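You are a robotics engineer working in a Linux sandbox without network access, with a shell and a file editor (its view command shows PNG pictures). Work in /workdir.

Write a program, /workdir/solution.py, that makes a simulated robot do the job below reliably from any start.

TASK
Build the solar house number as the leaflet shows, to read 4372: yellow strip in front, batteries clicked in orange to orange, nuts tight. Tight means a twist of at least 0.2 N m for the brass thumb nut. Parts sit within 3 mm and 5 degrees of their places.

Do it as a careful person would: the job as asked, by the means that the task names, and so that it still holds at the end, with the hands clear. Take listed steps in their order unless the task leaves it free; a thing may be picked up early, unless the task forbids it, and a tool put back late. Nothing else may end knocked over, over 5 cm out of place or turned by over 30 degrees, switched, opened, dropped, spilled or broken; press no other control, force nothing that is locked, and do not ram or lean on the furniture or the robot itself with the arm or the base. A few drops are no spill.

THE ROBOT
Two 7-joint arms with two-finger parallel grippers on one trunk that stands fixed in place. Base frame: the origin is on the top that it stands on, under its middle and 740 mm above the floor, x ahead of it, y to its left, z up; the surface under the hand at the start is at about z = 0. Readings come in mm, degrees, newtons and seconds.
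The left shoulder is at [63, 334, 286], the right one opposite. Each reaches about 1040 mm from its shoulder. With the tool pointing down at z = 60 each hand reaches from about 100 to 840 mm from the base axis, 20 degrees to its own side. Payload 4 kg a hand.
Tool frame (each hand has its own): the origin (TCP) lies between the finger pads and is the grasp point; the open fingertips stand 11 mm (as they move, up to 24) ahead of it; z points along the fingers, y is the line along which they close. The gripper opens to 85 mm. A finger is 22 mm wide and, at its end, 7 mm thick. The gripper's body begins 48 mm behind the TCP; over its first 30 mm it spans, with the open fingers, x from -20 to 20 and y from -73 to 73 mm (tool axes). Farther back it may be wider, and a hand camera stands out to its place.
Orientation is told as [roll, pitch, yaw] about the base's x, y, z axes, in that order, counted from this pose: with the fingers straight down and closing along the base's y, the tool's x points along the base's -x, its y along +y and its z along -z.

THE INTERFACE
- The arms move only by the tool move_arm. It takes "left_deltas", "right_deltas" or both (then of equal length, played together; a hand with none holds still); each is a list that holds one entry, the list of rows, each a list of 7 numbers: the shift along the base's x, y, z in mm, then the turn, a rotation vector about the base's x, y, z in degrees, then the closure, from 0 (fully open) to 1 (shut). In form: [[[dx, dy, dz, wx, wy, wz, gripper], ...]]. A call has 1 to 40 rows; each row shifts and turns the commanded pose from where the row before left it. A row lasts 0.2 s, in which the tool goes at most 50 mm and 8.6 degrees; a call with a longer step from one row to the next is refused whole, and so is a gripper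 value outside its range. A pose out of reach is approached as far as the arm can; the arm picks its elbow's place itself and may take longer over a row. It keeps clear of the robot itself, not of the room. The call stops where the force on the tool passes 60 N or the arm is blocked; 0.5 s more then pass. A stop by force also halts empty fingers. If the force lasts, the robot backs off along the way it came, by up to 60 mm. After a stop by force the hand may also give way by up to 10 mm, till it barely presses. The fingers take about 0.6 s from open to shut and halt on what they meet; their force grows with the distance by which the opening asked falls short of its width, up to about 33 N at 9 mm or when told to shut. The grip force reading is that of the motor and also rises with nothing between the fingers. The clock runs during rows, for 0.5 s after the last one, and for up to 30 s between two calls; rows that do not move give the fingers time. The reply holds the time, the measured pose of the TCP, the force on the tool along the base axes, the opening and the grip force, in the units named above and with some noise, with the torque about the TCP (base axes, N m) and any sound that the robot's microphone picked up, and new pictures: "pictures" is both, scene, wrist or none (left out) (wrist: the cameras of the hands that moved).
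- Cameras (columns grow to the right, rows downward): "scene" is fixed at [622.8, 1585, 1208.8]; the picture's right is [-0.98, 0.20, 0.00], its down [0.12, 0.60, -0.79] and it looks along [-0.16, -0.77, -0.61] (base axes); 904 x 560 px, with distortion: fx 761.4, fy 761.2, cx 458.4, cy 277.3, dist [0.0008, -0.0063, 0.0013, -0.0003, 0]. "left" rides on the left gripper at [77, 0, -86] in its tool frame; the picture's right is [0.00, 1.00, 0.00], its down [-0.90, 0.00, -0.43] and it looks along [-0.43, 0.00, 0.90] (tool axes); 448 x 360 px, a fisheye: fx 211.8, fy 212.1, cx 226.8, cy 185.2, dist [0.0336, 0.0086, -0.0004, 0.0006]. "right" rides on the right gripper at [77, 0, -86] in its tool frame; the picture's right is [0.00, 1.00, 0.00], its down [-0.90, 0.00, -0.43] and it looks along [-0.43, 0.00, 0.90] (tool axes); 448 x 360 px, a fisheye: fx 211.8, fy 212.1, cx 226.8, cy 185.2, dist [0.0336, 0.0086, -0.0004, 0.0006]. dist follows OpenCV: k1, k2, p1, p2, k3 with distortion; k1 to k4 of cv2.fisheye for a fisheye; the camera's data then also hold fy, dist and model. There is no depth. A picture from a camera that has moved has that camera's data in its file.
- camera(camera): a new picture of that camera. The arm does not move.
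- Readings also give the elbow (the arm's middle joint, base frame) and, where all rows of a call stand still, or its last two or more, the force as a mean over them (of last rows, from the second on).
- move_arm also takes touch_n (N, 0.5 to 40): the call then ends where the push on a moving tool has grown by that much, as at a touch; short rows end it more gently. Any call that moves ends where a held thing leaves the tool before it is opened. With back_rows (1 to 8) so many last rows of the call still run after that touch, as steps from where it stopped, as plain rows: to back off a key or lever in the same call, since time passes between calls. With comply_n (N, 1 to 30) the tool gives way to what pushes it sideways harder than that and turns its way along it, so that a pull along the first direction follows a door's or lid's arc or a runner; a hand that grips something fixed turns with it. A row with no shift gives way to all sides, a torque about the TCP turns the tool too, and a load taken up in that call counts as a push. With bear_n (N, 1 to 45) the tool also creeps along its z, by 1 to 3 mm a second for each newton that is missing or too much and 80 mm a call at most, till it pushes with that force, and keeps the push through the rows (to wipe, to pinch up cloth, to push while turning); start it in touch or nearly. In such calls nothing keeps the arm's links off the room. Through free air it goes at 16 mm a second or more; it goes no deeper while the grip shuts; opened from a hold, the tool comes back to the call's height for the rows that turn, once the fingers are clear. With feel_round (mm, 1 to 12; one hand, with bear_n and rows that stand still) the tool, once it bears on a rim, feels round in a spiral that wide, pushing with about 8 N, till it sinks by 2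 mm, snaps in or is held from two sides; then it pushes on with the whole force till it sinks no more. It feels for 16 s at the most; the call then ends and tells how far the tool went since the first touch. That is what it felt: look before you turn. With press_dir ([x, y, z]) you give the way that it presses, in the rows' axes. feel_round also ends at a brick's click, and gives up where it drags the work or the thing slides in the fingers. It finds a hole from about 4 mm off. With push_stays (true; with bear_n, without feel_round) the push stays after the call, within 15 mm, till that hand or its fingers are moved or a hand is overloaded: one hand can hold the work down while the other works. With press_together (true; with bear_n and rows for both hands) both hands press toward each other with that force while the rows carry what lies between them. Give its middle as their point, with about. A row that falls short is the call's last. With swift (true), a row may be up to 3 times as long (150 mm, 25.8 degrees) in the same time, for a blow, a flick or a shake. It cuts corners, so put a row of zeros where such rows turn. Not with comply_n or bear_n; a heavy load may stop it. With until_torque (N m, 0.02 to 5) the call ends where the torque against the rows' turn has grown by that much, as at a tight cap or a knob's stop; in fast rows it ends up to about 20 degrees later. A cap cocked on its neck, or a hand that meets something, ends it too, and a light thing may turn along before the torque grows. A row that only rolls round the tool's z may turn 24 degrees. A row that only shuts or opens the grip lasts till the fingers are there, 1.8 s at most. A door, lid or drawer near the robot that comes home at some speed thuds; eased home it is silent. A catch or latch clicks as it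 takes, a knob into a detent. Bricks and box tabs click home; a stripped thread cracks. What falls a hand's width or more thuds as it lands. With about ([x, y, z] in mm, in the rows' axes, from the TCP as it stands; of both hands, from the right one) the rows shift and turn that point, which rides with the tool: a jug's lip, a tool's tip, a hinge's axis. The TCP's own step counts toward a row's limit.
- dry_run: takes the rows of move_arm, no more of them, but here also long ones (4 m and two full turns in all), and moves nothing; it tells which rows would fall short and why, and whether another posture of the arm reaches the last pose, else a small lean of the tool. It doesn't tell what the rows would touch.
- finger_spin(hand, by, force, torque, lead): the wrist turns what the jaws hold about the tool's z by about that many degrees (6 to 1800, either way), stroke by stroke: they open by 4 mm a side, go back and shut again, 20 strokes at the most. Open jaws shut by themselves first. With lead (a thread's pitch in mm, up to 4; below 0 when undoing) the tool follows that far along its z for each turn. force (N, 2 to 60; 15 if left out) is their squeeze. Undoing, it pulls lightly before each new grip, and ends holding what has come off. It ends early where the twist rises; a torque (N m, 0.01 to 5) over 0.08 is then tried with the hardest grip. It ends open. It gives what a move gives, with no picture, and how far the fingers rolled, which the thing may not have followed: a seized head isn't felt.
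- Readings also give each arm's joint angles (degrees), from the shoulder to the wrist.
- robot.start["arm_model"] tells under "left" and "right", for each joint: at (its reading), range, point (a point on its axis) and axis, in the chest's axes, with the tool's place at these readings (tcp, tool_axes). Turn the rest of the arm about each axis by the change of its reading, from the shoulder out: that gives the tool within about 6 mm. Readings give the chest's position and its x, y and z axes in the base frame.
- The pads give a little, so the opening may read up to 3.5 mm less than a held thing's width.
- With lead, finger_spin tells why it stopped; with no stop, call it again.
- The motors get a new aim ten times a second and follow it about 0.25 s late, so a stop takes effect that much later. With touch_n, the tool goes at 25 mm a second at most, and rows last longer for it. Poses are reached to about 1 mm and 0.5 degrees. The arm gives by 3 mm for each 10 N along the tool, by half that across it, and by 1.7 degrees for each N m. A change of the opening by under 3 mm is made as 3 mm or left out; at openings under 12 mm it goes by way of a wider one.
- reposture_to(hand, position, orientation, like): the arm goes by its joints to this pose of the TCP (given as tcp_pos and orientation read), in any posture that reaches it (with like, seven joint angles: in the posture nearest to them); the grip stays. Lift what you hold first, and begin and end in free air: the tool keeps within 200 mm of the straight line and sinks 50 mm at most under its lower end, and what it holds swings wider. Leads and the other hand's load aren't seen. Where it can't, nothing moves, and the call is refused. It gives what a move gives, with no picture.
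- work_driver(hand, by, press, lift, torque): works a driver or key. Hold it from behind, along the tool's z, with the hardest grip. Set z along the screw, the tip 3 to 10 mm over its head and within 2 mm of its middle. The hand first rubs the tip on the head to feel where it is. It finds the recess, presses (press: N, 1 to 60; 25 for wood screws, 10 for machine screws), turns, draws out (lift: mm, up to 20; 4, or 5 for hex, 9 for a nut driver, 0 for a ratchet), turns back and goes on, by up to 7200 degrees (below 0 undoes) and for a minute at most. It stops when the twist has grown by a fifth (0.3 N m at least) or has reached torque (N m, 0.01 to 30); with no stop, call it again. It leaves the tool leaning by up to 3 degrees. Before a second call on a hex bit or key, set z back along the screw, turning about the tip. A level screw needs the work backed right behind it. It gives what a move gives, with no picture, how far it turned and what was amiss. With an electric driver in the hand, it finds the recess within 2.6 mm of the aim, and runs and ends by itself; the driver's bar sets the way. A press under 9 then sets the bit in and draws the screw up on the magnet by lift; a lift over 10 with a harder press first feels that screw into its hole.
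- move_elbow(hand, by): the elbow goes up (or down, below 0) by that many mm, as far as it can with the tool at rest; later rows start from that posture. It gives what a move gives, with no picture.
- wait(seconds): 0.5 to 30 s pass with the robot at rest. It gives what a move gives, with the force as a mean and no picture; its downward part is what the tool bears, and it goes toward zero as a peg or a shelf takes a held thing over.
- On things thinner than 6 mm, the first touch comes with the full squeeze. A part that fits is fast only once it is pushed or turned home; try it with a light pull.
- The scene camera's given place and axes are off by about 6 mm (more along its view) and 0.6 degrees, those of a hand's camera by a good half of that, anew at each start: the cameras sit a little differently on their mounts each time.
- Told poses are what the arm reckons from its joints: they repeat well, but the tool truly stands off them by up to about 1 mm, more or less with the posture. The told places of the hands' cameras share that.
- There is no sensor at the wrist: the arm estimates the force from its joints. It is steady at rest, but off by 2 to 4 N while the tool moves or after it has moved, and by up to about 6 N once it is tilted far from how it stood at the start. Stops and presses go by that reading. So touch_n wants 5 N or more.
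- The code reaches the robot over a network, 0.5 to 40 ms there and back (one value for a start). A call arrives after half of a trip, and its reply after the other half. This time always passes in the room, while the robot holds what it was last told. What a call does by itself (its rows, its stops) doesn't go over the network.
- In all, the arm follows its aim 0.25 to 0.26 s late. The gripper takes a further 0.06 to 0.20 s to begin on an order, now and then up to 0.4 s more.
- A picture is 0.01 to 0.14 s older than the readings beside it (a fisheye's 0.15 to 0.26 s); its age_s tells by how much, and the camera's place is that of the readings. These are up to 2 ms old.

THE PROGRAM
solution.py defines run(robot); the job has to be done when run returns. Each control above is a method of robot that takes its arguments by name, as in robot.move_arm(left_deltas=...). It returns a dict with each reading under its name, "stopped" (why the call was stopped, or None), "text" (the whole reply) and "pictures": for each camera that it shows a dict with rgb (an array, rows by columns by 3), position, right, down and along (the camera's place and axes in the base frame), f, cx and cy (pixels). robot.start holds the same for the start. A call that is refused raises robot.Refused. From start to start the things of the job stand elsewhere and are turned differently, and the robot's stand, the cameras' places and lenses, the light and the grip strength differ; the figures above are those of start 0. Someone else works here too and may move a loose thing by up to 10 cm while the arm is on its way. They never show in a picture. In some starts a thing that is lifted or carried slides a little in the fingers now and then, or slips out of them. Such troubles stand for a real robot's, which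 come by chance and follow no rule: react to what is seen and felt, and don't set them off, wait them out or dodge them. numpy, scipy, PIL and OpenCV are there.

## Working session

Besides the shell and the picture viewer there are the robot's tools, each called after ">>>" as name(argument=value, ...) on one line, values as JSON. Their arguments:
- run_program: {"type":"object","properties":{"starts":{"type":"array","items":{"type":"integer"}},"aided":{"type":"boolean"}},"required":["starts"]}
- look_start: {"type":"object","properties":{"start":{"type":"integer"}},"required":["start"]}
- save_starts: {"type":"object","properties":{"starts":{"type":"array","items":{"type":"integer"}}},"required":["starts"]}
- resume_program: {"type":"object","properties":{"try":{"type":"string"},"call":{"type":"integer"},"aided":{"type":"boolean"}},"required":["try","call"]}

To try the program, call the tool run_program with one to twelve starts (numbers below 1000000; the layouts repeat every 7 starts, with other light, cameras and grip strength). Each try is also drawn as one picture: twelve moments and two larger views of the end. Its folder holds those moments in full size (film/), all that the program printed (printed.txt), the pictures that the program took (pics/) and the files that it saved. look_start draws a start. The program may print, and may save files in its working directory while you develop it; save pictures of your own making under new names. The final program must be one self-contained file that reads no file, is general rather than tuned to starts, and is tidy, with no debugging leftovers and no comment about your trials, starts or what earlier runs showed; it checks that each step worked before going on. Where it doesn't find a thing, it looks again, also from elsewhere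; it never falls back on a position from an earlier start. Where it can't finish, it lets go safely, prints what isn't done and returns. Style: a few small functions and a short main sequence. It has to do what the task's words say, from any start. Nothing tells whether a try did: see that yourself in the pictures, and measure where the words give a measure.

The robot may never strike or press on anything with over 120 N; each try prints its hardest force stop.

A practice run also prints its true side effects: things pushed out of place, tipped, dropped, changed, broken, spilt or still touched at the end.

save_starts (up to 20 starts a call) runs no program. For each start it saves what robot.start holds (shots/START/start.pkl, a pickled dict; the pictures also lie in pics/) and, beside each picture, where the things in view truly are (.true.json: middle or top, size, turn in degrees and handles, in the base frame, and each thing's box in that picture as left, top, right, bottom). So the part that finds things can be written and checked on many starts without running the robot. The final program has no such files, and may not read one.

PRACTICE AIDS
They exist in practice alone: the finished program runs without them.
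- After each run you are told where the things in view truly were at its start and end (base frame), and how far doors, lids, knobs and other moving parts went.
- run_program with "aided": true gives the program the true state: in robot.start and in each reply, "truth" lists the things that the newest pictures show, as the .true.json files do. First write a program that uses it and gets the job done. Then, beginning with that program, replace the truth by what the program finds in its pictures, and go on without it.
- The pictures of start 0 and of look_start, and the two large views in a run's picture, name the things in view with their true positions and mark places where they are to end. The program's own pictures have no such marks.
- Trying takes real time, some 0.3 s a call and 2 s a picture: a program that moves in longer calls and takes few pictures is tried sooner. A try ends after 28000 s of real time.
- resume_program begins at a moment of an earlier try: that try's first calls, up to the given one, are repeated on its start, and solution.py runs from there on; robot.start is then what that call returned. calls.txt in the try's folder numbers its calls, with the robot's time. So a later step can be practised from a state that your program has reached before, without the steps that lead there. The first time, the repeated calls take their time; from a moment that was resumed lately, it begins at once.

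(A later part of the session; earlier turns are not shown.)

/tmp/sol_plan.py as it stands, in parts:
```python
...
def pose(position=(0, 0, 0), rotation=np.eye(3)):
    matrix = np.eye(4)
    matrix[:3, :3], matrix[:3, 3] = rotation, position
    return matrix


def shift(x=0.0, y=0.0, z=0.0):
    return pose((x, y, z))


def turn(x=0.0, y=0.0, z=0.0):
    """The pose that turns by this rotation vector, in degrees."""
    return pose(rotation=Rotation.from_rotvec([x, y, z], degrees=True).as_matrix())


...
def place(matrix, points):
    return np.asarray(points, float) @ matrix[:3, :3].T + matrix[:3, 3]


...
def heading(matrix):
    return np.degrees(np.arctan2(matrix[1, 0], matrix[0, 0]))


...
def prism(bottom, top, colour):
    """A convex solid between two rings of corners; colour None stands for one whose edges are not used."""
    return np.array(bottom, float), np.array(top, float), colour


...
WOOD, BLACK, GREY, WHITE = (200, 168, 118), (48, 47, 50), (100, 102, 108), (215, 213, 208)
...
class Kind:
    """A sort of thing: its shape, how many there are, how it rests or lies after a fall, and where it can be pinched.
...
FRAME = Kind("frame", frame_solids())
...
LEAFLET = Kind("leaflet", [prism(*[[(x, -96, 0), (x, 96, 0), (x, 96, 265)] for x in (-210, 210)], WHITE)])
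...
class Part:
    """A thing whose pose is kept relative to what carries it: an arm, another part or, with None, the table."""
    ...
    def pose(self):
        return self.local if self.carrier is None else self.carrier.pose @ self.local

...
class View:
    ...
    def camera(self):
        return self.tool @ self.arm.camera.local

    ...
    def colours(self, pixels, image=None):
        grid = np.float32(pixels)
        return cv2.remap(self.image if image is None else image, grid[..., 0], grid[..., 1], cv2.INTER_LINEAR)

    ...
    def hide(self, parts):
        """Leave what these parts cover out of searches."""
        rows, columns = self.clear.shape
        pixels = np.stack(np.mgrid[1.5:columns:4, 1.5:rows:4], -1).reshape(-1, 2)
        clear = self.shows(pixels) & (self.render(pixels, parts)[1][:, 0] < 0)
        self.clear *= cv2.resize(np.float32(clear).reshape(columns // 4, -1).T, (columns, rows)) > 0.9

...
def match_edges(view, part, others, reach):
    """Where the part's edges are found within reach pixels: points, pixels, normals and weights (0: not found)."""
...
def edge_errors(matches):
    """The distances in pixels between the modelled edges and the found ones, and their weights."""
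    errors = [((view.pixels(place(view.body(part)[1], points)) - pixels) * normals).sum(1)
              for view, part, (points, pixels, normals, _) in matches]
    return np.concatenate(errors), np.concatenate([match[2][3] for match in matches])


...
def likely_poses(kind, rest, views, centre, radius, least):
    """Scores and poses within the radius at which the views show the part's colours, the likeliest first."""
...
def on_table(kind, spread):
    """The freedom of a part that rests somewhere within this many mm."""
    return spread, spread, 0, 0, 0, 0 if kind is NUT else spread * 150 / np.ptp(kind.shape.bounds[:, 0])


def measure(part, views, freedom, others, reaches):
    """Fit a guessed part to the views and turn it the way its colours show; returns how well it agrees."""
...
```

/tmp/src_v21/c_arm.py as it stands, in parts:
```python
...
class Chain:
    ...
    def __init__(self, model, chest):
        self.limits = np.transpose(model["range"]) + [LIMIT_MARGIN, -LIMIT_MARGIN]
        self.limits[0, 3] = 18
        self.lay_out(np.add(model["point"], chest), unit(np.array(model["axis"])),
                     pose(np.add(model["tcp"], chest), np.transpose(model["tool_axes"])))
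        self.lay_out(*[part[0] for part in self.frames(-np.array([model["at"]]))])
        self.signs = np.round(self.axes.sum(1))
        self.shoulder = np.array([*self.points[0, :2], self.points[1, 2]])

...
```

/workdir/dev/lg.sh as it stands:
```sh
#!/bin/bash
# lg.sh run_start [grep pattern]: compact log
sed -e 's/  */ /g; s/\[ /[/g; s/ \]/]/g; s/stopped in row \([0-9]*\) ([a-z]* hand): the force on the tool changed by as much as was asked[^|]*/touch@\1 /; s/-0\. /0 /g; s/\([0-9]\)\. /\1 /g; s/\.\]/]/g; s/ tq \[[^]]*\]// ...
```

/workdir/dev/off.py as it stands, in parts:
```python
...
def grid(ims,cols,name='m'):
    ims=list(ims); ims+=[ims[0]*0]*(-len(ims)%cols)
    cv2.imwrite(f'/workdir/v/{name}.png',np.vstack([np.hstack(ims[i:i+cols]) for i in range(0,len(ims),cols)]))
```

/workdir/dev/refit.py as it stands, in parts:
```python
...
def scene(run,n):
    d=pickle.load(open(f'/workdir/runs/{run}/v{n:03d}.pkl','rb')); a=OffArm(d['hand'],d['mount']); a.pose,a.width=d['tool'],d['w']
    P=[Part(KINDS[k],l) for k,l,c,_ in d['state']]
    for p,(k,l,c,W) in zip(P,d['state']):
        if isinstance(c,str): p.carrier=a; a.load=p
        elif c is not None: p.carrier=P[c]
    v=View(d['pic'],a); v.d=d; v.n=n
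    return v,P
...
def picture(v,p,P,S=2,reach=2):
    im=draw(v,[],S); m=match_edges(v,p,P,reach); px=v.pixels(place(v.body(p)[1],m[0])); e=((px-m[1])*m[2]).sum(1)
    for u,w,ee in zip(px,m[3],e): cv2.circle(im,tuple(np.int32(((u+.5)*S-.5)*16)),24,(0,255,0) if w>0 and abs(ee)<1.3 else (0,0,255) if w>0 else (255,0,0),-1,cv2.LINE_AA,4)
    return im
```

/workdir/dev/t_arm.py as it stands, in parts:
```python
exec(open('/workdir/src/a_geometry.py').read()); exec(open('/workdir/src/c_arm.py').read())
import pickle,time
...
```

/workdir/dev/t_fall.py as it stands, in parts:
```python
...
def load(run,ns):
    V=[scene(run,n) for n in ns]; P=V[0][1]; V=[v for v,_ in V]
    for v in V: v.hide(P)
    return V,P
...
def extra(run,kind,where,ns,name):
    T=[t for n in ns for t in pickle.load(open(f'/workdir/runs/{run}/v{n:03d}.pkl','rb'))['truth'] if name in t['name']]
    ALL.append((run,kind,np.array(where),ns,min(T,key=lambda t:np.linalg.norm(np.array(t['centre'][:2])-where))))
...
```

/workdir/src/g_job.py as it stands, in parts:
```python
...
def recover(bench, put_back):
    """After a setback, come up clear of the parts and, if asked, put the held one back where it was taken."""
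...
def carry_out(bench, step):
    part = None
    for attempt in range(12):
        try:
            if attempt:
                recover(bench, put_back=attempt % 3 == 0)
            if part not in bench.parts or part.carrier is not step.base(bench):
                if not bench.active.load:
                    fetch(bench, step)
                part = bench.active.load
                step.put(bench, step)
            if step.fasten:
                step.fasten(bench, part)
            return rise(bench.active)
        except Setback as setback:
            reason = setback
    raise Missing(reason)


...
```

```bash
cd /workdir; python3 - <<'E'
import sys; sys.path.insert(0,'dev'); from ed import *
sub('src/c_arm.py',[("        self.limits[0, 3] = 18\n","        self.limits[0, 3], self.limits[1, 0] = 18, 105  # the elbow stays bent, the arm in front of the mast\n")])
sub('src/g_job.py',[("recover(bench, put_back=attempt % 3 == 0)","recover(bench, put_back=attempt % 3 == 0 or bench.active.load is not part)")])
E
dev/build.sh dev/hooks.py; cp solution.py /tmp/sol_plan2.py; dev/build.sh dev/hooks.py dev/x3.py; python3 -m pyflakes solution.py 2>/dev/null | head
```

```text
1570 solution.py
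1629 solution.py
```

>>> run_program(starts=[98,99,100,101,102,103,104,105,108,110], aided=true)

```text
start 98: the program ran to its end; ended at 1644 s after 642 calls; force stops 0; side effects: none; picture: runs/023_start98/film.png
truly, at the start (base frame, mm): house number frame middle [395.0, 189.0, 65.0], turned -132.0 degrees; number four tile middle [659.0, 382.0, 53.0], turned -119.0 degrees; number three tile middle [545.0, 403.0, 53.0], turned -119.0 degrees; number seven tile middle [699.0, 452.0, 53.0], turned -119.0 degrees; number two tile middle [622.0, 539.0, 53.0], turned -119.0 degrees; lamp rail middle [260.0, 303.0, 11.0], turned -137.0 degrees; solar panel hood middle [186.0, -129.0, 12.0], turned -129.0 degrees; solar light battery middle [166.0, 15.0, 13.0], turned -54.0 degrees; solar light battery middle [132.0, -10.0, 13.0], turned 126.0 degrees; solar light battery middle [97.0, -34.0, 13.0], turned -54.0 degrees; brass thumb nut middle [50.0, 100.0, 8.0], turned -116.0 degrees; brass thumb nut middle [33.0, -153.0, 8.0], turned -134.0 degrees; leaflet middle [581.0, 19.0, 133.0], turned -134.0 degrees; number five tile middle [583.0, 471.0, 53.0], turned -119.0 degrees; cell rest middle [132.0, -10.0, 4.0], turned -144.0 degrees; grooved tile rack middle [632.0, 444.0, 11.0], turned -119.0 degrees
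truly, at the end (base frame, mm): house number frame middle [394.0, 190.0, 65.0], turned -132.0 degrees; number four tile middle [462.0, 267.0, 59.0], turned -132.0 degrees; number three tile middle [417.0, 216.0, 59.0], turned -132.0 degrees; number seven tile middle [371.0, 165.0, 59.0], turned -132.0 degrees; number two tile middle [621.0, 539.0, 53.0], turned -119.0 degrees; lamp rail middle [393.0, 193.0, 117.0], turned -132.0 degrees; solar panel hood middle [395.0, 192.0, 129.0], turned -132.0 degrees; solar light battery middle [90.0, -35.0, 15.0], turned -75.0 degrees; brass thumb nut middle [20.0, 139.0, 13.0], turned -116.0 degrees; brass thumb nut middle [495.0, 302.0, 131.0], turned 115.0 degrees; wall plug box middle [219.0, -431.0, 20.0], turned -128.0 degrees
Not done: nut 2 (no free way for the arm)

start 99: the program ran to its end; ended at 7139 s after 2597 calls; force stops 0; side effects: none; picture: runs/023_start99/film.png
truly, at the start (base frame, mm): house number frame middle [365.0, 244.0, 65.0], turned -134.0 degrees; number four tile middle [468.0, 540.0, 53.0], turned -150.0 degrees; number three tile middle [381.0, 617.0, 53.0], turned -150.0 degrees; number seven tile middle [538.0, 580.0, 53.0], turned -150.0 degrees; number two tile middle [516.0, 695.0, 53.0], turned -150.0 degrees; lamp rail middle [262.0, 361.0, 11.0], turned -128.0 degrees; solar panel hood middle [126.0, -31.0, 12.0], turned -144.0 degrees; solar light battery middle [135.0, 179.0, 13.0], turned -33.0 degrees; solar light battery middle [113.0, 144.0, 13.0], turned 147.0 degrees; solar light battery middle [90.0, 109.0, 13.0], turned -33.0 degrees; brass thumb nut middle [1.0, 106.0, 8.0], turned -107.0 degrees; brass thumb nut middle [-91.0, 75.0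, 8.0], turned -109.0 degrees; number five tile middle [448.0, 656.0, 53.0], turned -150.0 degrees; grooved tile rack middle [476.0, 608.0, 11.0], turned -150.0 degrees; leaflet middle [579.0, 106.0, 133.0], turned -114.0 degrees; cell rest middle [113.0, 144.0, 4.0], turned -123.0 degrees
truly, at the end (base frame, mm): house number frame middle [365.0, 244.0, 65.0], turned -134.0 degrees; number four tile middle [435.0, 319.0, 59.0], turned -134.0 degrees; number three tile middle [388.0, 269.0, 59.0], turned -134.0 degrees; number seven tile middle [342.0, 220.0, 59.0], turned -133.0 degrees; number two tile middle [516.0, 695.0, 53.0], turned -150.0 degrees; lamp rail middle [320.0, 317.0, 13.0], turned -128.0 degrees; solar panel hood middle [126.0, -31.0, 12.0], turned -144.0 degrees; solar light battery middle [135.0, 179.0, 13.0], turned -33.0 degrees; solar light battery middle [113.0, 144.0, 13.0], turned 147.0 degrees; solar light battery middle [90.0, 109.0, 13.0], turned -33.0 degrees; brass thumb nut middle [1.0, 106.0, 8.0], turned -107.0 degrees; brass thumb nut middle [-91.0, 75.0, 8.0], turned -109.0 degrees
Not done: rail, battery 1, battery 2, hood, nut 1, nut 2 (no free way for the arm)

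start 100: the program ran to its end; ended at 1923 s after 799 calls; force stops 0; side effects: none; picture: runs/023_start100/film.png
truly, at the start (base frame, mm): house number frame middle [250.0, 48.0, 65.0], turned -72.0 degrees; number four tile middle [337.0, 372.0, 53.0], turned -91.0 degrees; number three tile middle [226.0, 336.0, 53.0], turned -91.0 degrees; number seven tile middle [338.0, 452.0, 53.0], turned -91.0 degrees; number two tile middle [228.0, 492.0, 53.0], turned -91.0 degrees; lamp rail middle [108.0, 58.0, 11.0], turned -92.0 degrees; solar panel hood middle [278.0, -310.0, 12.0], turned -87.0 degrees; solar light battery middle [0.0, -156.0, 13.0], turned 19.0 degrees; solar light battery middle [14.0, -196.0, 13.0], turned -161.0 degrees; solar light battery middle [28.0, -235.0, 13.0], turned 19.0 degrees; brass thumb nut middle [124.0, -264.0, 8.0], turned -116.0 degrees; brass thumb nut middle [6.0, -393.0, 8.0], turned -109.0 degrees; leaflet middle [531.0, 50.0, 133.0], turned -88.0 degrees; grooved tile rack middle [283.0, 413.0, 11.0], turned -91.0 degrees; number five tile middle [227.0, 414.0, 53.0], turned -91.0 degrees; wall plug box middle [560.0, -500.0, 20.0], turned -83.0 degrees
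truly, at the end (base frame, mm): house number frame middle [250.0, 48.0, 65.0], turned -72.0 degrees; number four tile middle [217.0, 145.0, 59.0], turned -71.0 degrees; number three tile middle [239.0, 80.0, 59.0], turned -72.0 degrees; number seven tile middle [261.0, 15.0, 59.0], turned -72.0 degrees; number two tile middle [229.0, 492.0, 53.0], turned -91.0 degrees; lamp rail middle [249.0, 46.0, 117.0], turned -72.0 degrees; solar panel hood middle [251.0, 47.0, 129.0], turned -72.0 degrees; solar light battery middle [28.0, -237.0, 13.0], turned 19.0 degrees; brass thumb nut middle [156.0, -240.0, 13.0], turned 149.0 degrees; brass thumb nut middle [6.0, -393.0, 8.0], turned -109.0 degrees
Not done: nut 1, nut 2 (the nut is out of reach)

start 101: the program ran to its end; ended at 2139 s after 866 calls; force stops 0; side effects: none; picture: runs/023_start101/film.png
truly, at the start (base frame, mm): house number frame middle [301.0, 294.0, 65.0], turned -89.0 degrees; number four tile middle [314.0, 611.0, 53.0], turned -105.0 degrees; number three tile middle [198.0, 604.0, 53.0], turned -105.0 degrees; number seven tile middle [335.0, 688.0, 53.0], turned -105.0 degrees; number two tile middle [239.0, 754.0, 53.0], turned -105.0 degrees; lamp rail middle [176.0, 300.0, 11.0], turned -97.0 degrees; solar panel hood middle [349.0, -108.0, 12.0], turned -108.0 degrees; solar light battery middle [112.0, 78.0, 13.0], turned 33.0 degrees; solar light battery middle [135.0, 43.0, 13.0], turned -147.0 degrees; solar light battery middle [158.0, 7.0, 13.0], turned 33.0 degrees; brass thumb nut middle [140.0, -104.0, 8.0], turned -104.0 degrees; brass thumb nut middle [225.0, -186.0, 8.0], turned -69.0 degrees; number five tile middle [218.0, 679.0, 53.0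], turned -105.0 degrees; grooved tile rack middle [272.0, 664.0, 11.0], turned -105.0 degrees; cell rest middle [135.0, 43.0, 4.0], turned -57.0 degrees
truly, at the end (base frame, mm): house number frame middle [301.0, 294.0, 65.0], turned -89.0 degrees; number four tile middle [299.0, 396.0, 59.0], turned -89.0 degrees; number three tile middle [300.0, 328.0, 59.0], turned -89.0 degrees; number seven tile middle [301.0, 260.0, 59.0], turned -89.0 degrees; number two tile middle [239.0, 754.0, 53.0], turned -105.0 degrees; lamp rail middle [299.0, 293.0, 117.0], turned -89.0 degrees; solar panel hood middle [302.0, 295.0, 129.0], turned -89.0 degrees; solar light battery middle [158.0, 7.0, 13.0], turned 33.0 degrees; brass thumb nut middle [304.0, 144.0, 136.0], turned 115.0 degrees

start 102: the program ran to its end; ended at 179 s after 60 calls; force stops 0; side effects: none; picture: runs/023_start102/film.png
truly, at the start (base frame, mm): house number frame middle [258.0, -32.0, 65.0], turned -83.0 degrees; number four tile middle [340.0, 306.0, 53.0], turned -64.0 degrees; number three tile middle [258.0, 224.0, 53.0], turned -64.0 degrees; number seven tile middle [304.0, 378.0, 53.0], turned -64.0 degrees; number two tile middle [189.0, 363.0, 53.0], turned -64.0 degrees; lamp rail middle [122.0, -38.0, 11.0], turned -102.0 degrees; solar panel hood middle [363.0, -407.0, 12.0], turned -113.0 degrees; solar light battery middle [185.0, -269.0, 13.0], turned -12.0 degrees; solar light battery middle [176.0, -310.0, 13.0], turned 168.0 degrees; solar light battery middle [168.0, -351.0, 13.0], turned -12.0 degrees; brass thumb nut middle [109.0, -456.0, 8.0], turned -107.0 degrees; brass thumb nut middle [208.0, -479.0, 8.0], turned -67.0 degrees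; leaflet middle [526.0, -11.0, 133.0], turned -95.0 degrees; wall plug box middle [610.0, -600.0, 20.0], turned -83.0 degrees; cell rest middle [176.0, -310.0, 4.0], turned -102.0 degrees
truly, at the end (base frame, mm): house number frame middle [258.0, -32.0, 65.0], turned -83.0 degrees; number four tile middle [340.0, 306.0, 53.0], turned -64.0 degrees; number three tile middle [258.0, 224.0, 53.0], turned -64.0 degrees; number seven tile middle [304.0, 378.0, 53.0], turned -64.0 degrees; number two tile middle [189.0, 363.0, 53.0], turned -64.0 degrees; lamp rail middle [122.0, -38.0, 11.0], turned -102.0 degrees; solar panel hood middle [363.0, -407.0, 12.0], turned -113.0 degrees; solar light battery middle [185.0, -269.0, 13.0], turned -12.0 degrees; solar light battery middle [176.0, -310.0, 13.0], turned 168.0 degrees; solar light battery middle [168.0, -351.0, 13.0], turned -12.0 degrees; brass thumb nut middle [109.0, -456.0, 8.0], turned -107.0 degrees; brass thumb nut middle [208.0, -479.0, 8.0], turned -67.0 degrees; cell rest middle [176.0, -310.0, 4.0], turned -102.0 degrees; wall plug box middle [610.0, -600.0, 20.0], turned -83.0 degrees; leaflet middle [526.0, -11.0, 133.0], turned -95.0 degrees
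Not done: tile 4, tile 3, tile 7, rail, battery 1, battery 2, hood, nut 1, nut 2 (the frame and the leaflet were not found)

start 103: the program ran to its end; ended at 1103 s after 511 calls; force stops 0; side effects: none; picture: runs/023_start103/film.png
truly, at the start (base frame, mm): house number frame middle [340.0, 297.0, 65.0], turned -103.0 degrees; number four tile middle [224.0, 618.0, 53.0], turned -61.0 degrees; number three tile middle [147.0, 531.0, 53.0], turned -61.0 degrees; number seven tile middle [185.0, 687.0, 53.0], turned -61.0 degrees; number two tile middle [71.0, 667.0, 53.0], turned -61.0 degrees; lamp rail middle [200.0, 294.0, 11.0], turned -96.0 degrees; solar panel hood middle [314.0, -109.0, 12.0], turned -85.0 degrees; solar light battery middle [143.0, 68.0, 13.0], turned -15.0 degrees; solar light battery middle [132.0, 28.0, 13.0], turned 165.0 degrees; solar light battery middle [121.0, -13.0, 13.0], turned -15.0 degrees; brass thumb nut middle [174.0, -103.0, 8.0], turned -109.0 degrees; brass thumb nut middle [242.0, -108.0, 8.0], turned -98.0 degrees; leaflet middle [622.0, 347.0, 133.0], turned -93.0 degrees; cell rest middle [132.0, 28.0, 4.0], turned -105.0 degrees; grooved tile rack middle [157.0, 626.0, 11.0], turned -61.0 degrees; number five tile middle [109.0, 599.0, 53.0], turned -61.0 degrees
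truly, at the end (base frame, mm): house number frame middle [340.0, 297.0, 65.0], turned -103.0 degrees; number four tile middle [363.0, 397.0, 59.0], turned -103.0 degrees; number three tile middle [347.0, 330.0, 59.0], turned -104.0 degrees; number seven tile middle [331.0, 263.0, 59.0], turned -104.0 degrees; number two tile middle [71.0, 667.0, 53.0], turned -61.0 degrees; lamp rail middle [337.0, 297.0, 117.0], turned -103.0 degrees; solar panel hood middle [314.0, -109.0, 12.0], turned -85.0 degrees; solar light battery middle [136.0, 45.0, 13.0], turned -15.0 degrees; solar light battery middle [131.0, 25.0, 13.0], turned 165.0 degrees; solar light battery middle [121.0, -15.0, 13.0], turned -15.0 degrees; brass thumb nut middle [174.0, -103.0, 8.0], turned -109.0 degrees; brass thumb nut middle [242.0, -108.0, 8.0], turned -98.0 degrees; number five tile middle [108.0, 600.0, 53.0], turned -60.0 degrees
Not done: battery 1, battery 2, hood, nut 1, nut 2 (the fingers did not get down round the battery)

start 104: the program ran to its end; ended at 502 s after 216 calls; force stops 0; side effects: none; picture: runs/023_start104/film.png
truly, at the start (base frame, mm): house number frame middle [340.0, 304.0, 65.0], turned -95.0 degrees; number four tile middle [257.0, 584.0, 53.0], turned -89.0 degrees; number three tile middle [148.0, 544.0, 53.0], turned -89.0 degrees; number seven tile middle [255.0, 664.0, 53.0], turned -89.0 degrees; number two tile middle [144.0, 700.0, 53.0], turned -89.0 degrees; lamp rail middle [195.0, 316.0, 11.0], turned -73.0 degrees; solar panel hood middle [379.0, -105.0, 12.0], turned -79.0 degrees; solar light battery middle [113.0, 73.0, 13.0], turned 9.0 degrees; solar light battery middle [120.0, 32.0, 13.0], turned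 -171.0 degrees; solar light battery middle [126.0, -10.0, 13.0], turned 9.0 degrees; brass thumb nut middle [262.0, -87.0, 8.0], turned -66.0 degrees; brass thumb nut middle [150.0, -129.0, 8.0], turned -104.0 degrees; number five tile middle [146.0, 622.0, 53.0], turned -89.0 degrees; leaflet middle [619.0, 450.0, 133.0], turned -82.0 degrees; grooved tile rack middle [202.0, 623.0, 11.0], turned -89.0 degrees; cell rest middle [120.0, 32.0, 4.0], turned -81.0 degrees
truly, at the end (base frame, mm): house number frame middle [340.0, 304.0, 65.0], turned -95.0 degrees; number four tile middle [348.0, 405.0, 59.0], turned -94.0 degrees; number three tile middle [354.0, 557.0, 45.0], turned -180.0 degrees; number seven tile middle [255.0, 664.0, 53.0], turned -89.0 degrees; number two tile middle [144.0, 700.0, 53.0], turned -89.0 degrees; lamp rail middle [195.0, 316.0, 11.0], turned -73.0 degrees; solar panel hood middle [379.0, -105.0, 12.0], turned -79.0 degrees; solar light battery middle [113.0, 73.0, 13.0], turned 9.0 degrees; solar light battery middle [120.0, 32.0, 13.0], turned -171.0 degrees; solar light battery middle [126.0, -10.0, 13.0], turned 9.0 degrees; brass thumb nut middle [150.0, -129.0, 8.0], turned -104.0 degrees; number five tile middle [146.0, 622.0, 53.0], turned -89.0 degrees
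Not done: tile 3, tile 7, rail, battery 1, battery 2, hood, nut 1, nut 2 (the tile is out of reach)

start 105: the program ran to its end; ended at 313 s after 134 calls; force stops 0; side effects: none; picture: runs/023_start105/film.png
truly, at the start (base frame, mm): house number frame middle [395.0, 189.0, 65.0], turned -132.0 degrees; number four tile middle [659.0, 382.0, 53.0], turned -119.0 degrees; number three tile middle [545.0, 403.0, 53.0], turned -119.0 degrees; number seven tile middle [699.0, 452.0, 53.0], turned -119.0 degrees; number two tile middle [622.0, 539.0, 53.0], turned -119.0 degrees; lamp rail middle [260.0, 303.0, 11.0], turned -137.0 degrees; solar panel hood middle [186.0, -129.0, 12.0], turned -129.0 degrees; solar light battery middle [166.0, 15.0, 13.0], turned -55.0 degrees; solar light battery middle [132.0, -10.0, 13.0], turned 125.0 degrees; solar light battery middle [97.0, -34.0, 13.0], turned -55.0 degrees; brass thumb nut middle [50.0, 100.0, 8.0], turned -116.0 degrees; brass thumb nut middle [33.0, -153.0, 8.0], turned -134.0 degrees; leaflet middle [581.0, 19.0, 133.0], turned -134.0 degrees; cell rest middle [132.0, -10.0, 4.0], turned -145.0 degrees; number five tile middle [583.0, 471.0, 53.0], turned -119.0 degrees
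truly, at the end (base frame, mm): house number frame middle [395.0, 189.0, 65.0], turned -132.0 degrees; number four tile middle [720.0, 302.0, 45.0], turned 180.0 degrees; number three tile middle [545.0, 403.0, 53.0], turned -119.0 degrees; number seven tile middle [699.0, 452.0, 53.0], turned -119.0 degrees; number two tile middle [622.0, 539.0, 53.0], turned -119.0 degrees; lamp rail middle [260.0, 303.0, 11.0], turned -137.0 degrees; solar panel hood middle [186.0, -129.0, 12.0], turned -129.0 degrees; solar light battery middle [166.0, 15.0, 13.0], turned -55.0 degrees; solar light battery middle [132.0, -10.0, 13.0], turned 125.0 degrees; solar light battery middle [97.0, -34.0, 13.0], turned -55.0 degrees; brass thumb nut middle [50.0, 100.0, 8.0], turned -116.0 degrees; brass thumb nut middle [33.0, -153.0, 8.0], turned -134.0 degrees; wall plug box middle [219.0, -431.0, 20.0], turned -128.0 degrees
Not done: tile 4, tile 3, tile 7, rail, battery 1, battery 2, hood, nut 1, nut 2 (the tile is out of reach)

start 108: the program ran to its end; ended at 344 s after 152 calls; force stops 0; side effects: none; picture: runs/023_start108/film.png
truly, at the start (base frame, mm): house number frame middle [301.0, 294.0, 65.0], turned -89.0 degrees; number four tile middle [314.0, 611.0, 53.0], turned -105.0 degrees; number three tile middle [198.0, 604.0, 53.0], turned -105.0 degrees; number seven tile middle [335.0, 688.0, 53.0], turned -105.0 degrees; number two tile middle [239.0, 754.0, 53.0], turned -105.0 degrees; lamp rail middle [176.0, 300.0, 11.0], turned -97.0 degrees; solar panel hood middle [349.0, -108.0, 12.0], turned -108.0 degrees; solar light battery middle [112.0, 78.0, 13.0], turned 33.0 degrees; solar light battery middle [135.0, 43.0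, 13.0], turned -147.0 degrees; solar light battery middle [158.0, 7.0, 13.0], turned 33.0 degrees; brass thumb nut middle [140.0, -104.0, 8.0], turned -104.0 degrees; brass thumb nut middle [225.0, -186.0, 8.0], turned -69.0 degrees; number five tile middle [218.0, 679.0, 53.0], turned -105.0 degrees; grooved tile rack middle [272.0, 664.0, 11.0], turned -105.0 degrees; leaflet middle [545.0, 413.0, 133.0], turned -107.0 degrees; cell rest middle [135.0, 43.0, 4.0], turned -57.0 degrees
truly, at the end (base frame, mm): house number frame middle [301.0, 294.0, 65.0], turned -89.0 degrees; number four tile middle [299.0, 396.0, 59.0], turned -89.0 degrees; number three tile middle [87.0, 598.0, 5.0], turned 170.0 degrees; number seven tile middle [335.0, 688.0, 53.0], turned -105.0 degrees; number two tile middle [239.0, 754.0, 53.0], turned -105.0 degrees; lamp rail middle [176.0, 300.0, 11.0], turned -97.0 degrees; solar panel hood middle [349.0, -108.0, 12.0], turned -108.0 degrees; solar light battery middle [112.0, 78.0, 13.0], turned 33.0 degrees; solar light battery middle [135.0, 43.0, 13.0], turned -147.0 degrees; solar light battery middle [158.0, 7.0, 13.0], turned 33.0 degrees; brass thumb nut middle [140.0, -104.0, 8.0], turned -104.0 degrees; brass thumb nut middle [225.0, -186.0, 8.0], turned -69.0 degrees
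Not done: tile 3, tile 7, rail, battery 1, battery 2, hood, nut 1, nut 2 (the tile is out of reach)

start 110: the program ran to its end; ended at 1026 s after 430 calls; force stops 0; side effects: none; picture: runs/023_start110/film.png
truly, at the start (base frame, mm): house number frame middle [340.0, 297.0, 65.0], turned -103.0 degrees; number four tile middle [224.0, 618.0, 53.0], turned -61.0 degrees; number three tile middle [147.0, 531.0, 53.0], turned -61.0 degrees; number seven tile middle [185.0, 687.0, 53.0], turned -61.0 degrees; number two tile middle [71.0, 667.0, 53.0], turned -61.0 degrees; lamp rail middle [200.0, 294.0, 11.0], turned -96.0 degrees; solar panel hood middle [314.0, -109.0, 12.0], turned -85.0 degrees; solar light battery middle [143.0, 68.0, 13.0], turned -15.0 degrees; solar light battery middle [132.0, 28.0, 13.0], turned 165.0 degrees; solar light battery middle [121.0, -13.0, 13.0], turned -15.0 degrees; brass thumb nut middle [174.0, -103.0, 8.0], turned -109.0 degrees; brass thumb nut middle [242.0, -108.0, 8.0], turned -98.0 degrees; leaflet middle [622.0, 347.0, 133.0], turned -93.0 degrees; number five tile middle [109.0, 599.0, 53.0], turned -61.0 degrees; grooved tile rack middle [157.0, 626.0, 11.0], turned -61.0 degrees; cell rest middle [132.0, 28.0, 4.0], turned -105.0 degrees
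truly, at the end (base frame, mm): house number frame middle [340.0, 297.0, 65.0], turned -103.0 degrees; number four tile middle [363.0, 397.0, 59.0], turned -103.0 degrees; number three tile middle [347.0, 330.0, 59.0], turned -104.0 degrees; number seven tile middle [369.0, 841.0, 5.0], turned 135.0 degrees; number two tile middle [71.0, 667.0, 53.0], turned -61.0 degrees; lamp rail middle [200.0, 294.0, 11.0], turned -96.0 degrees; solar panel hood middle [314.0, -109.0, 12.0], turned -85.0 degrees; solar light battery middle [143.0, 68.0, 13.0], turned -15.0 degrees; solar light battery middle [132.0, 28.0, 13.0], turned 165.0 degrees; solar light battery middle [121.0, -13.0, 13.0], turned -15.0 degrees; brass thumb nut middle [174.0, -103.0, 8.0], turned -109.0 degrees; brass thumb nut middle [242.0, -108.0, 8.0], turned -98.0 degrees; number five tile middle [108.0, 599.0, 53.0], turned -61.0 degrees
Not done: tile 7, rail, battery 1, battery 2, hood, nut 1, nut 2 (the tile is out of reach)
```

```bash
cd /workdir; dev/lg.sh 023_start102 "spot|fit|SETBACK" 260 | head -40; cat /tmp/r1.txt /tmp/r2.txt | grep -A2 MISSING | cut -c1-160 | grep -v "^--" | paste - - - | cut -c1-230; grep -c seed /tmp/r1.txt /tmp/r2.txt
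```

```text
[22 t44] spot frame [([255.0, -29.0, 64.0], -82, 0, None, 'new')] cpu 5
[22 t44] fit v1 frame 0.88 d[2.8 -1.4 0 0 0 -0.5] err [-1.1 0.1 -0.5] yaw -0.0 tilt 0 ; cam -1.00 d[-5 2.2 9 -0.4 -0.1 0.2] ; cam -1.00 d[1.6 3.6 1 -0.2 -0.1 0.3] 
[22 t44] spot leaflet [] cpu 1
[34 t75] spot frame [([258.0, -31.0, 64.0], -83, 0, None, '')] cpu 10
[34 t75] fit v1 frame 0.90 d[-0.2 -0.5 0 0 0 0.1] err [-0.3 -0.4 -0.5] yaw 0.0 tilt 0 ; cam -1.00 d[-0.1 -0.4 0.1 -0.1 0 -0.2] ; cam -1.00 d[0 -0.1 0.1 0 0 -0.1] 
[34 t75] spot leaflet [] cpu 1
[46 t112] spot frame [([258.0, -32.0, 64.0], -83, 0, None, '')] cpu 12
[46 t112] fit v1 frame 0.91 d[0 0.1 0 0 0 -0] err [-0.3 -0.4 -0.5] yaw -0.0 tilt 0 ; cam -1.00 d[0 0.1 0 0 0 0] ; cam -1.00 d[0 0 0 0 0 0] 
[46 t112] spot leaflet [] cpu 1
[59 t157] spot frame [([258.0, -32.0, 64.0], -83, 0, None, '')] cpu 17
[59 t157] fit v1 frame 0.92 d[0 0 0 0 0 0] err [-0.2 -0.4 -0.5] yaw 0.0 tilt 0 ; cam -1.00 d[0 -0.1 0 0 0 -0] ; cam -1.00 d[0 0 0 0 0 -0] 
[59 t157] spot leaflet [] cpu 1
[59 t157] SETBACK the frame and the leaflet were not found
MISSING rail the rail is out of reach [[115.0, 20.0]]	seed 10 cpu 7 robot 121 frame [246.  41.] -78	    tl0 tr0 tl0 tl20
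MISSING tile 3 the tile is out of reach [[91.0, 445.0]]	seed 21 cpu 3 robot 32 frame [246. 180.] -101	    tl20
MISSING hood the hood is out of reach [[123.0, -25.0]]	seed 29 cpu 16 robot 197 frame [377. 230.] -123	    tl0 tl0 tl0 tl0 rr10 br20 bl32 br0
MISSING rail the rail is out of reach [[116.0, -13.0]]	seed 31 cpu 10 robot 108 frame [289.  -8.] -91	    tr0 tr0 tr20 tl32
/tmp/r1.txt:20
/tmp/r2.txt:3
```

```bash
cd /workdir; tail -5 /tmp/r2.txt | cut -c1-250; pgrep -fa t_rand; export OMP_NUM_THREADS=1 OPENBLAS_NUM_THREADS=1; cat > /tmp/v1.py <<'E'
import sys; sys.path.insert(0,'/workdir/dev'); from refit import *
V=[scene('023_start102',n) for n in range(1,13)]; P=V[-1][1]; V=[v for v,_ in V]; fr=[p for p in P if p.kind is FRAME][0]
for v in V: v.hide(P)
for s,g in likely_poses(LEAFLET,shift(),V,place(fr.pose,(0,250,0)),250,0.1):
    p=Part(LEAFLET,g); sh=measure(p,V,on_table(LEAFLET,8),P,(12,8,5)); print(round(s,2),g[:2,3],heading(g),'->',p.pose[:2,3],heading(p.pose),sh)
T=Part(LEAFLET,shift(526,-11)@turn(z=-95)); print(measure(T,V,on_table(LEAFLET,8),P,(12,8,5)),T.pose[:2,3])
grid([cv2.resize(picture(v,T,P,2,5),None,fx=.4,fy=.4,interpolation=cv2.INTER_AREA) for v in V],4)
E
python3 /tmp/v1.py
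```

```text
MISSING rail the rail is out of reach [[116.0, -13.0]]
seed 31 cpu 10 robot 108 frame [289.  -8.] -91
    tr0 tr0 tr20 tl32
seed 32 cpu 23 robot 295 frame [389. 215.] -143
    tl0 tl0 tl0 tl0 rr0 br32 br0 br0 hr0 nl0 nr0
1.05 [496.1  -10.42] -92.61968994140624 -> [492.34  -9.73] -93.22336754759162 0.21093933472515888
0.45 [566.1  199.58] -119.90339660644528 -> [566.48 195.41] -118.78530275480246 0.2423453007906649
0.4 [ 586.1  -220.42] -46.237396240234396 -> [ 597.93 -212.94] -41.2744880269277 0.20038278936249546
0.19 [756.1   79.58] -119.90339660644528 -> [757.06  75.79] -120.18635251003826 0.23131861535528722
0.4782112688991223 [523.15 -10.68]
```

View /workdir/v/m.png

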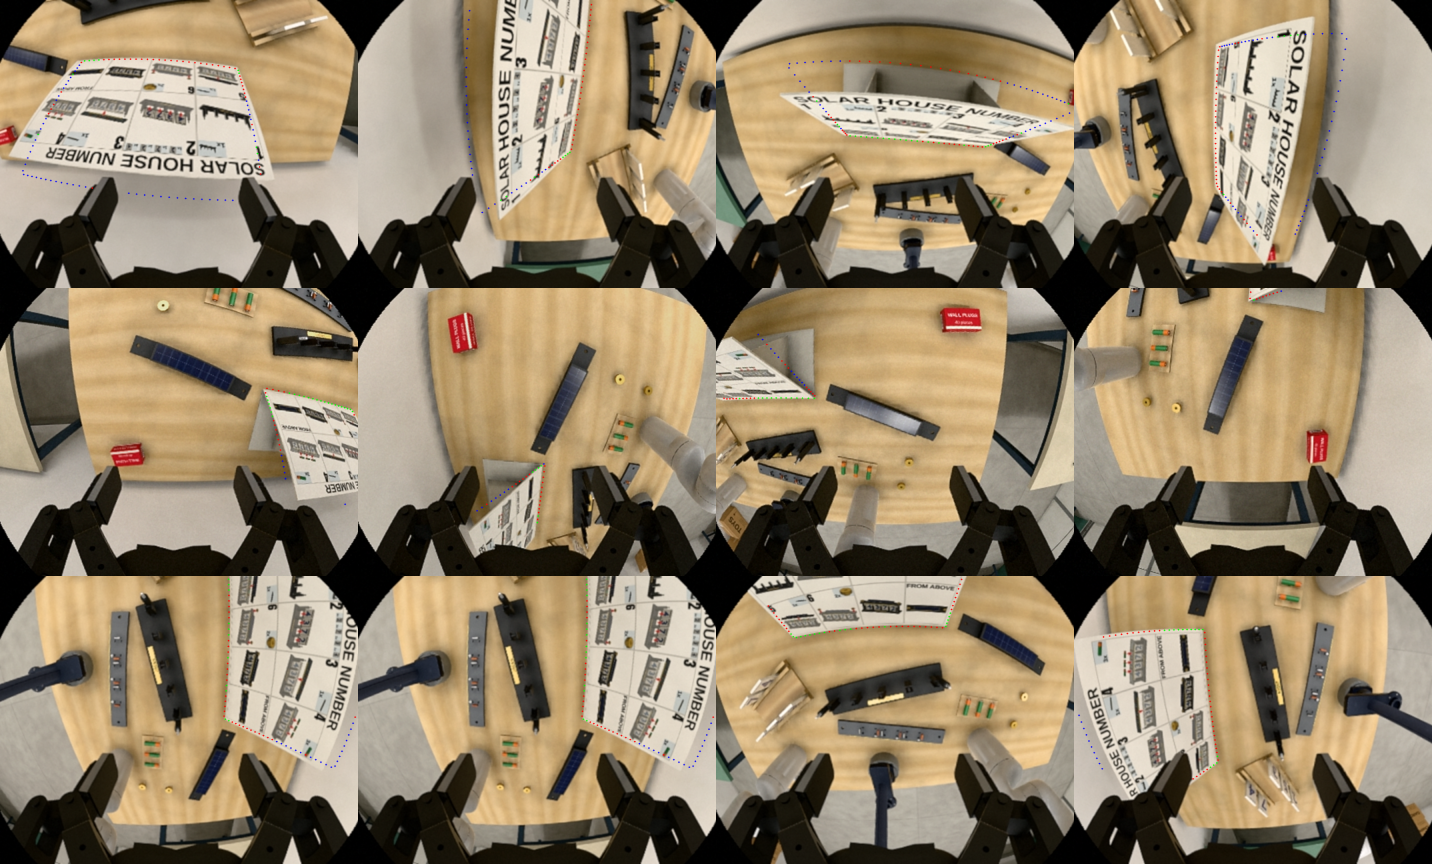

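```bash
cd /workdir; ps -o pid,etime,time,stat -p 6910; tail -5 /tmp/w/33/log.txt | cut -c1-200; ls -la --time-style=full-iso /tmp/w/33/log.txt /tmp/r1.txt; export OMP_NUM_THREADS=1 OPENBLAS_NUM_THREADS=1; cat > /tmp/v1.py <<'E'
import sys; sys.path.insert(0,'/workdir/dev'); from refit import *
D=[]
for run in ('023_start102','023_start98','023_start99','023_start100','023_start101','023_start103','023_start104'):
    V=[scene(run,n) for n in range(1,10)]; P=[p for p in V[-1][1] if p.kind is not LEAFLET]; mounts={}
    for n in range(9,25):
        d=pickle.load(open(f'/workdir/runs/{run}/v{n:03d}.pkl','rb')) if os.path.exists(f'/workdir/runs/{run}/v{n:03d}.pkl') else None
        if d: mounts[d['hand']]=d['mount']
    V=[v for v,_ in V[:8]]
    for v in V: v.arm.camera.local=mounts.get(v.arm.hand,v.arm.camera.local)
    t=[t for v in V for t in v.d['truth'] if t['name']=='leaflet'][0]; D.append((run,V,P,shift(*t['centre'][:2])@turn(z=t['yaw'])))
def test(y0,z0,y1,z1,w):
    K=Kind('leaflet',[prism(*[[(x,y0,z0),(x,y1,z0),(x,y1,z1)] for x in (-w,w)],WHITE)]); K.shape.colours[[0,2,3,4]]=np.nan; out=[]
    K=Kind('leaflet',[prism(*[[(x,y0,z0),(x,y0+2,z0),(x,y1+2,z1),(x,y1,z1)] for x in (-w,w)],WHITE)])
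    for run,V,P,T in D:
        p=Part(K,T); m=[(v,p,match_edges(v,p,P,4)) for v in V]; e,ww=edge_errors(m); out.append(((ww>0)*np.exp(-.5*(e/1.5)**2)).mean())
    return np.array(out)
x=np.array([-96,0,40,265,210.]); best=test(*x).mean()
for step in (16,8,4,2):
    for rep in range(2):
        for i in range(5):
            for s in (step,-step,2*step,-2*step):
                y=x.copy(); y[i]+=s; r=test(*y).mean()
                if r>best: best,x=r,y
    print(step,x,best,test(*x),flush=True)
E
timeout 500 python3 /tmp/v1.py
```

```text
  PID     ELAPSED     TIME STAT
 6910    06:43:33 06:15:57 R
-rw-r--r-- 1 agent agent 2122 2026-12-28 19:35:35.376660735 +0000 /tmp/r1.txttail: cannot open '/tmp/w/33/log.txt' for reading: No such file or directory
ls: cannot access '/tmp/w/33/log.txt': No such file or directory
Traceback (most recent call last):
  File "/tmp/v1.py", line 10, in <module>
    t=[t for v in V for t in v.d['truth'] if t['name']=='leaflet'][0]; D.append((run,V,P,shift(*t['centre'][:2])@turn(z=t['yaw'])))
      ~~~~~~~~~~~~~~~~~~~~~~~~~~~~~~~~~~~~~~~~~~~~~~~~~~~~~~~~~~~~^^^
IndexError: list index out of range
```

```bash
cd /workdir; kill 6910; export OMP_NUM_THREADS=1 OPENBLAS_NUM_THREADS=1; sed -i "s/    t=\[t for v in V for t in v.d\['truth'\] if t\['name'\]=='leaflet'\]\[0\]; D.append.*/    D.append((run,V,P,true_of(int(run[9:]),LEAFLET)[0]))/" /tmp/v1.py; sed -i "s/'023_start101',//" /tmp/v1.py; timeout 550 python3 /tmp/v1.py
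```

```text
16 [-96.   0.  56. 281. 210.] 0.8069073117912889 [0.52 0.88 0.91 0.69 0.96 0.89]
8 [-96.   8.  56. 265. 210.] 0.8269113108632523 [0.61 0.82 0.93 0.76 0.95 0.9 ]
4 [-96.   4.  52. 265. 210.] 0.8663349832948866 [0.65 0.9  0.95 0.79 0.98 0.93]
2 [-96.   4.  54. 265. 210.] 0.8760476612586244 [0.7  0.9  0.95 0.8  0.97 0.93]
```

```bash
cd /workdir; dev/lg.sh 023_start99 "X3|SETBACK|=====|pick|spot|truth" 200 | awk '/===== rail/{p=1} p' | head -14;  dev/lg.sh 023_start99 "SETBACK" | cut -d' ' -f3- | sort | uniq -c; dev/lg.sh 023_start99 "route" 170 | awk '/vias -1/' | head -5;  dev/lg.sh 023_start99 "route" 170 | tail -4; ls runs/023_start99/v*.pkl | wc -l
```

```text
[305 t668] ===== rail
[305 t668] X3 mode slip
[305 t668] pick rail right lean 10 [75 58 0 35 4 78 -24]
[317 t689] X3 DROP rail
[318 t692] SETBACK the rail slipped out of the fingers
[335 t726] spot rail [75, 76, 77, 78] [] cpu 5
[335 t726] truth [('il', [320.0, 317.0, 13.0], -128.0, 145)]
[347 t762] spot rail [79, 80, 81, 82] [] cpu 10
[347 t762] truth [('il', [320.0, 317.0, 13.0], -128.0, 145)]
[364 t809] spot rail [83, 84, 85, 86] [] cpu 5
[364 t809] truth [('il', [320.0, 317.0, 13.0], -128.0, 145)]
[375 t837] spot rail [87, 88, 89, 90] [([325.0, 313.0, 22.0], 52, 36, None, 'new')] cpu 4
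[375 t837] truth [('il', [320.0, 317.0, 13.0], -128.0, 145)]
[387 t870] spot rail [91, 92, 93, 94] [] cpu 8
     11 SETBACK no free way for the arm
      1 SETBACK the rail slipped out of the fingers
      2 SETBACK the tile sits badly in the fingers
      1 SETBACK the tile slipped out of the fingers
[450 t1049] route left [-137 18 5 119 2 78 -72] -> [101 25 -42 112 10 84 30] c 30 vias -1 cpu 3.6
[450 t1049] route left [-137 18 5 119 2 78 -72] -> [101 25 -42 112 10 84 30] c 20 vias -1 cpu 5.2
[450 t1049] route left [-137 18 5 119 2 78 -72] -> [101 25 -42 112 10 84 30] c 12 vias -1 cpu 5.5
[511 t1222] route right [10 -15 0 97 0 99 1] -> [-159 14 29 131 24 60 -54] c 30 vias -1 cpu 4.7
[516 t1240] route right [-154 14 34 132 24 60 -52] -> [49 -2 0 142 -49 50 -114] c 30 vias -1 cpu 5.3
[2596 t7124] route right [-162 46 66 98 -7 62 -1] -> [10 -15 0 97 0 99 0] c 30 vias -1 cpu 3.5
[2596 t7124] route right [-162 46 66 98 -7 62 -1] -> [10 -15 0 97 0 99 0] c 20 vias -1 cpu 3.4
[2596 t7124] route right [-162 46 66 98 -7 62 -1] -> [10 -15 0 97 0 99 0] c 12 vias -1 cpu 3.1
[2596 t7124] route right [-162 46 66 98 -7 62 -1] -> [10 -15 0 97 0 99 0] c 6 vias -1 cpu 3.6
697
```

```bash
cd /workdir; for s in 104 105 108 110; do echo "== $s"; dev/lg.sh 023_start$s "X3|SETBACK|=====|pick|spot tile \[[0-9]|SLID|touch 8" 330 | sed -E "s/\(\[([-0-9]+)\.0, ([-0-9]+)\.0, ([-0-9]+)\.0\], (-?[0-9]+), ([0-9]+), '?([0-9]|None)'?, ''\),? ?//g; s/ aside before.*//; s/\.0//g" | tail -22; done
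```

```text
== 104
[52 t137] touch 8 height -2.87
[55 t140] X3 laid facedown [362.22 572.31 35.91]
[67 t162] spot tile [16, 17, 18, 19] [([356, 583, 4], -140, 90, None, 'new')] cpu 7
[67 t162] pick tile left lean 32 [-64 27 0 105 -32 67 132]
[81 t199] SETBACK the tile sits badly in the fingers
[85 t205] touch 8 height 0.68
[100 t234] spot tile [23, 24, 25, 26] [([355, 584, 45], 0, 0, '4', 'new')] cpu 6
[100 t234] pick tile left lean 0 [-41 14 0 100 0 65 41]
[105 t246] SETBACK the tile is no longer where it was
[118 t268] spot tile [29, 30, 31, 32] [([146, 622, 52], 91, 0, None, 'new'), ([145, 700, 53], -89, 0, None, 'new'), ([148, 544, 53], -89, 0, None, 'new'), ([355, 584, 45], 0, 0, '4', 'new'), ([256, 664, 53], 91, 0, None, 'new')] cpu 7
[129 t294] spot tile [33, 34, 35, 36] [([147, 622, 53], -89, 0, '5', 'new')] cpu 6
[129 t294] pick tile left lean 0 [-41 14 0 100 0 65 -139]
[152 t341] ===== tile 3
[152 t341] X3 mode facedown
[152 t341] pick tile left lean 0 [-68 -7 0 123 0 63 -23]
[163 t361] SLID [26.9 0.2 -7.5 0.4 24 0.1] err [-9.4 -2.2 2.9] yaw 16.1 tilt 40
[168 t368] touch 8 height 2.42
[171 t371] X3 laid facedown [3607 542.73 41.2]
[184 t398] spot tile [44, 45, 46, 47] [([354, 556, 5], -37, 90, None, 'new')] cpu 8
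[184 t398] pick tile left lean 20 [-32 6 0 129 16 27 146]
[200 t441] touch 8 height 5.35
[214 t470] spot tile [51, 52, 53, 54] [([354, 557, 45], -180, 180, '3', 'new')] cpu 9
== 105
[22 t44] ===== tile 4
[22 t44] X3 mode facedown
[22 t44] pick tile left lean 0 [-5 43 0 50 0 86 35]
[42 t106] touch 8 height -3.27
[44 t108] X3 laid facedown [663.66 349.28 35.51]
[54 t127] spot tile [12, 13, 14, 15] [([669, 346, 23], -110, 67, None, 'new')] cpu 8
[54 t127] pick tile left lean 45 [-11 26 0 112 90 -19 -65]
[71 t167] SETBACK the tile sits badly in the fingers
[75 t171] touch 8 height 27.33
[88 t193] spot tile [19, 20, 21, 22] [([721, 303, 4], -135, 90, None, 'new')] cpu 7
[88 t193] pick tile left lean 45 [-15 40 0 88 -61 44 -77]
[106 t235] touch 8 height -0.73
[120 t261] spot tile [26, 27, 28, 29] [([687, 189, 67], -47, 53, None, 'new')] cpu 6
[130 t285] spot tile [30, 31, 32, 33] [([720, 303, 45], 179, 180, '4', 'new')] cpu 8
== 108
[22 t44] ===== tile 4
[22 t44] X3 mode facedown
[37 t99] spot tile [9, 10, 11, 12] [] cpu 8
[37 t99] pick tile left lean 0 [-48 13 0 102 0 65 -27]
[55 t141] touch 8 height -2.64
[58 t144] X3 laid facedown [413.25 596.81 36.14]
[70 t172] spot tile [16, 17, 18, 19] [([422, 583, 5], 41, 90, None, 'new')] cpu 6
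[70 t172] pick tile left lean 32 [-15 33 0 92 30 72 -130]
[87 t213] touch 8 height -0.15
[100 t237] spot tile [23, 24, 25, 26] [([421, 583, 45], -1, 0, '4', 'new')] cpu 9
[100 t237] pick tile left lean 0 [-35 21 0 91 0 68 36]
[111 t263] SLID [3.6 -0.5 3.2 -0.1 2.3 -0.5] err [0 1 0] yaw -0.1 tilt 3
[120 t274] ===== tile 3
[120 t274] X3 mode facedown
[120 t274] pick tile left lean 0 [-63 4 0 113 0 63 -11]
[132 t298] SETBACK the tile sits badly in the fingers
[134 t304] touch 8 height 1.14
[137 t306] X3 laid facedown [85.5 590.15 39.92]
[148 t326] spot tile [34, 35, 36, 37] [([87, 598, 5], -10, 90, None, 'new')] cpu 8
== 110
[274 t681] X3 laid facedown [329.68 638.7 35.72]
[284 t699] spot tile [70, 71, 72, 73] [([318, 632, 5], 123, 90, None, 'new')] cpu 8
[284 t699] pick tile left lean 45 [-44 52 0 63 8 109 10]
[297 t732] SLID [-4.3 0 -3.1 0.1 -7 0] err [-0.3 -7.2 -0.1] yaw 0.2 tilt 179
[301 t739] touch 8 height -1.26
[314 t767] spot tile [77, 78, 79, 80] [([316, 662, 4], -172, 90, '3', 'new')] cpu 5
[314 t767] pick tile left lean 45 [-21 20 0 129 -108 -46 43]
[331 t809] SETBACK the tile sits badly in the fingers
[336 t817] touch 8 height 1.43
[349 t843] spot tile [84, 85, 86, 87] [([315, 662, 45], 45, 0, '3', 'new')] cpu 7
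[349 t843] pick tile left lean 0 [-53 18 0 95 0 67 8]
[369 t880] ===== tile 7
[369 t880] X3 mode slip
[369 t880] pick tile left lean 0 [-71 13 0 102 0 65 132]
[377 t890] X3 DROP tile
[378 t893] SETBACK the tile slipped out of the fingers
[389 t911] spot tile [94, 95, 96, 97] [([136, 673, 26], -73, 90, None, 'new')] cpu 8
[389 t911] pick tile left lean 20 [-95 12 0 121 -28 47 -82]
[403 t955] SETBACK the arm was held up
[404 t958] SETBACK the tile slipped out of the fingers
[416 t981] spot tile [100, 101, 102, 103] [([369, 841, 5], 135, 90, None, 'new')] cpu 8
[427 t1011] spot tile [104, 105, 106, 107] [([369, 841, 5], 135, 90, None, 'new')] cpu 8
```

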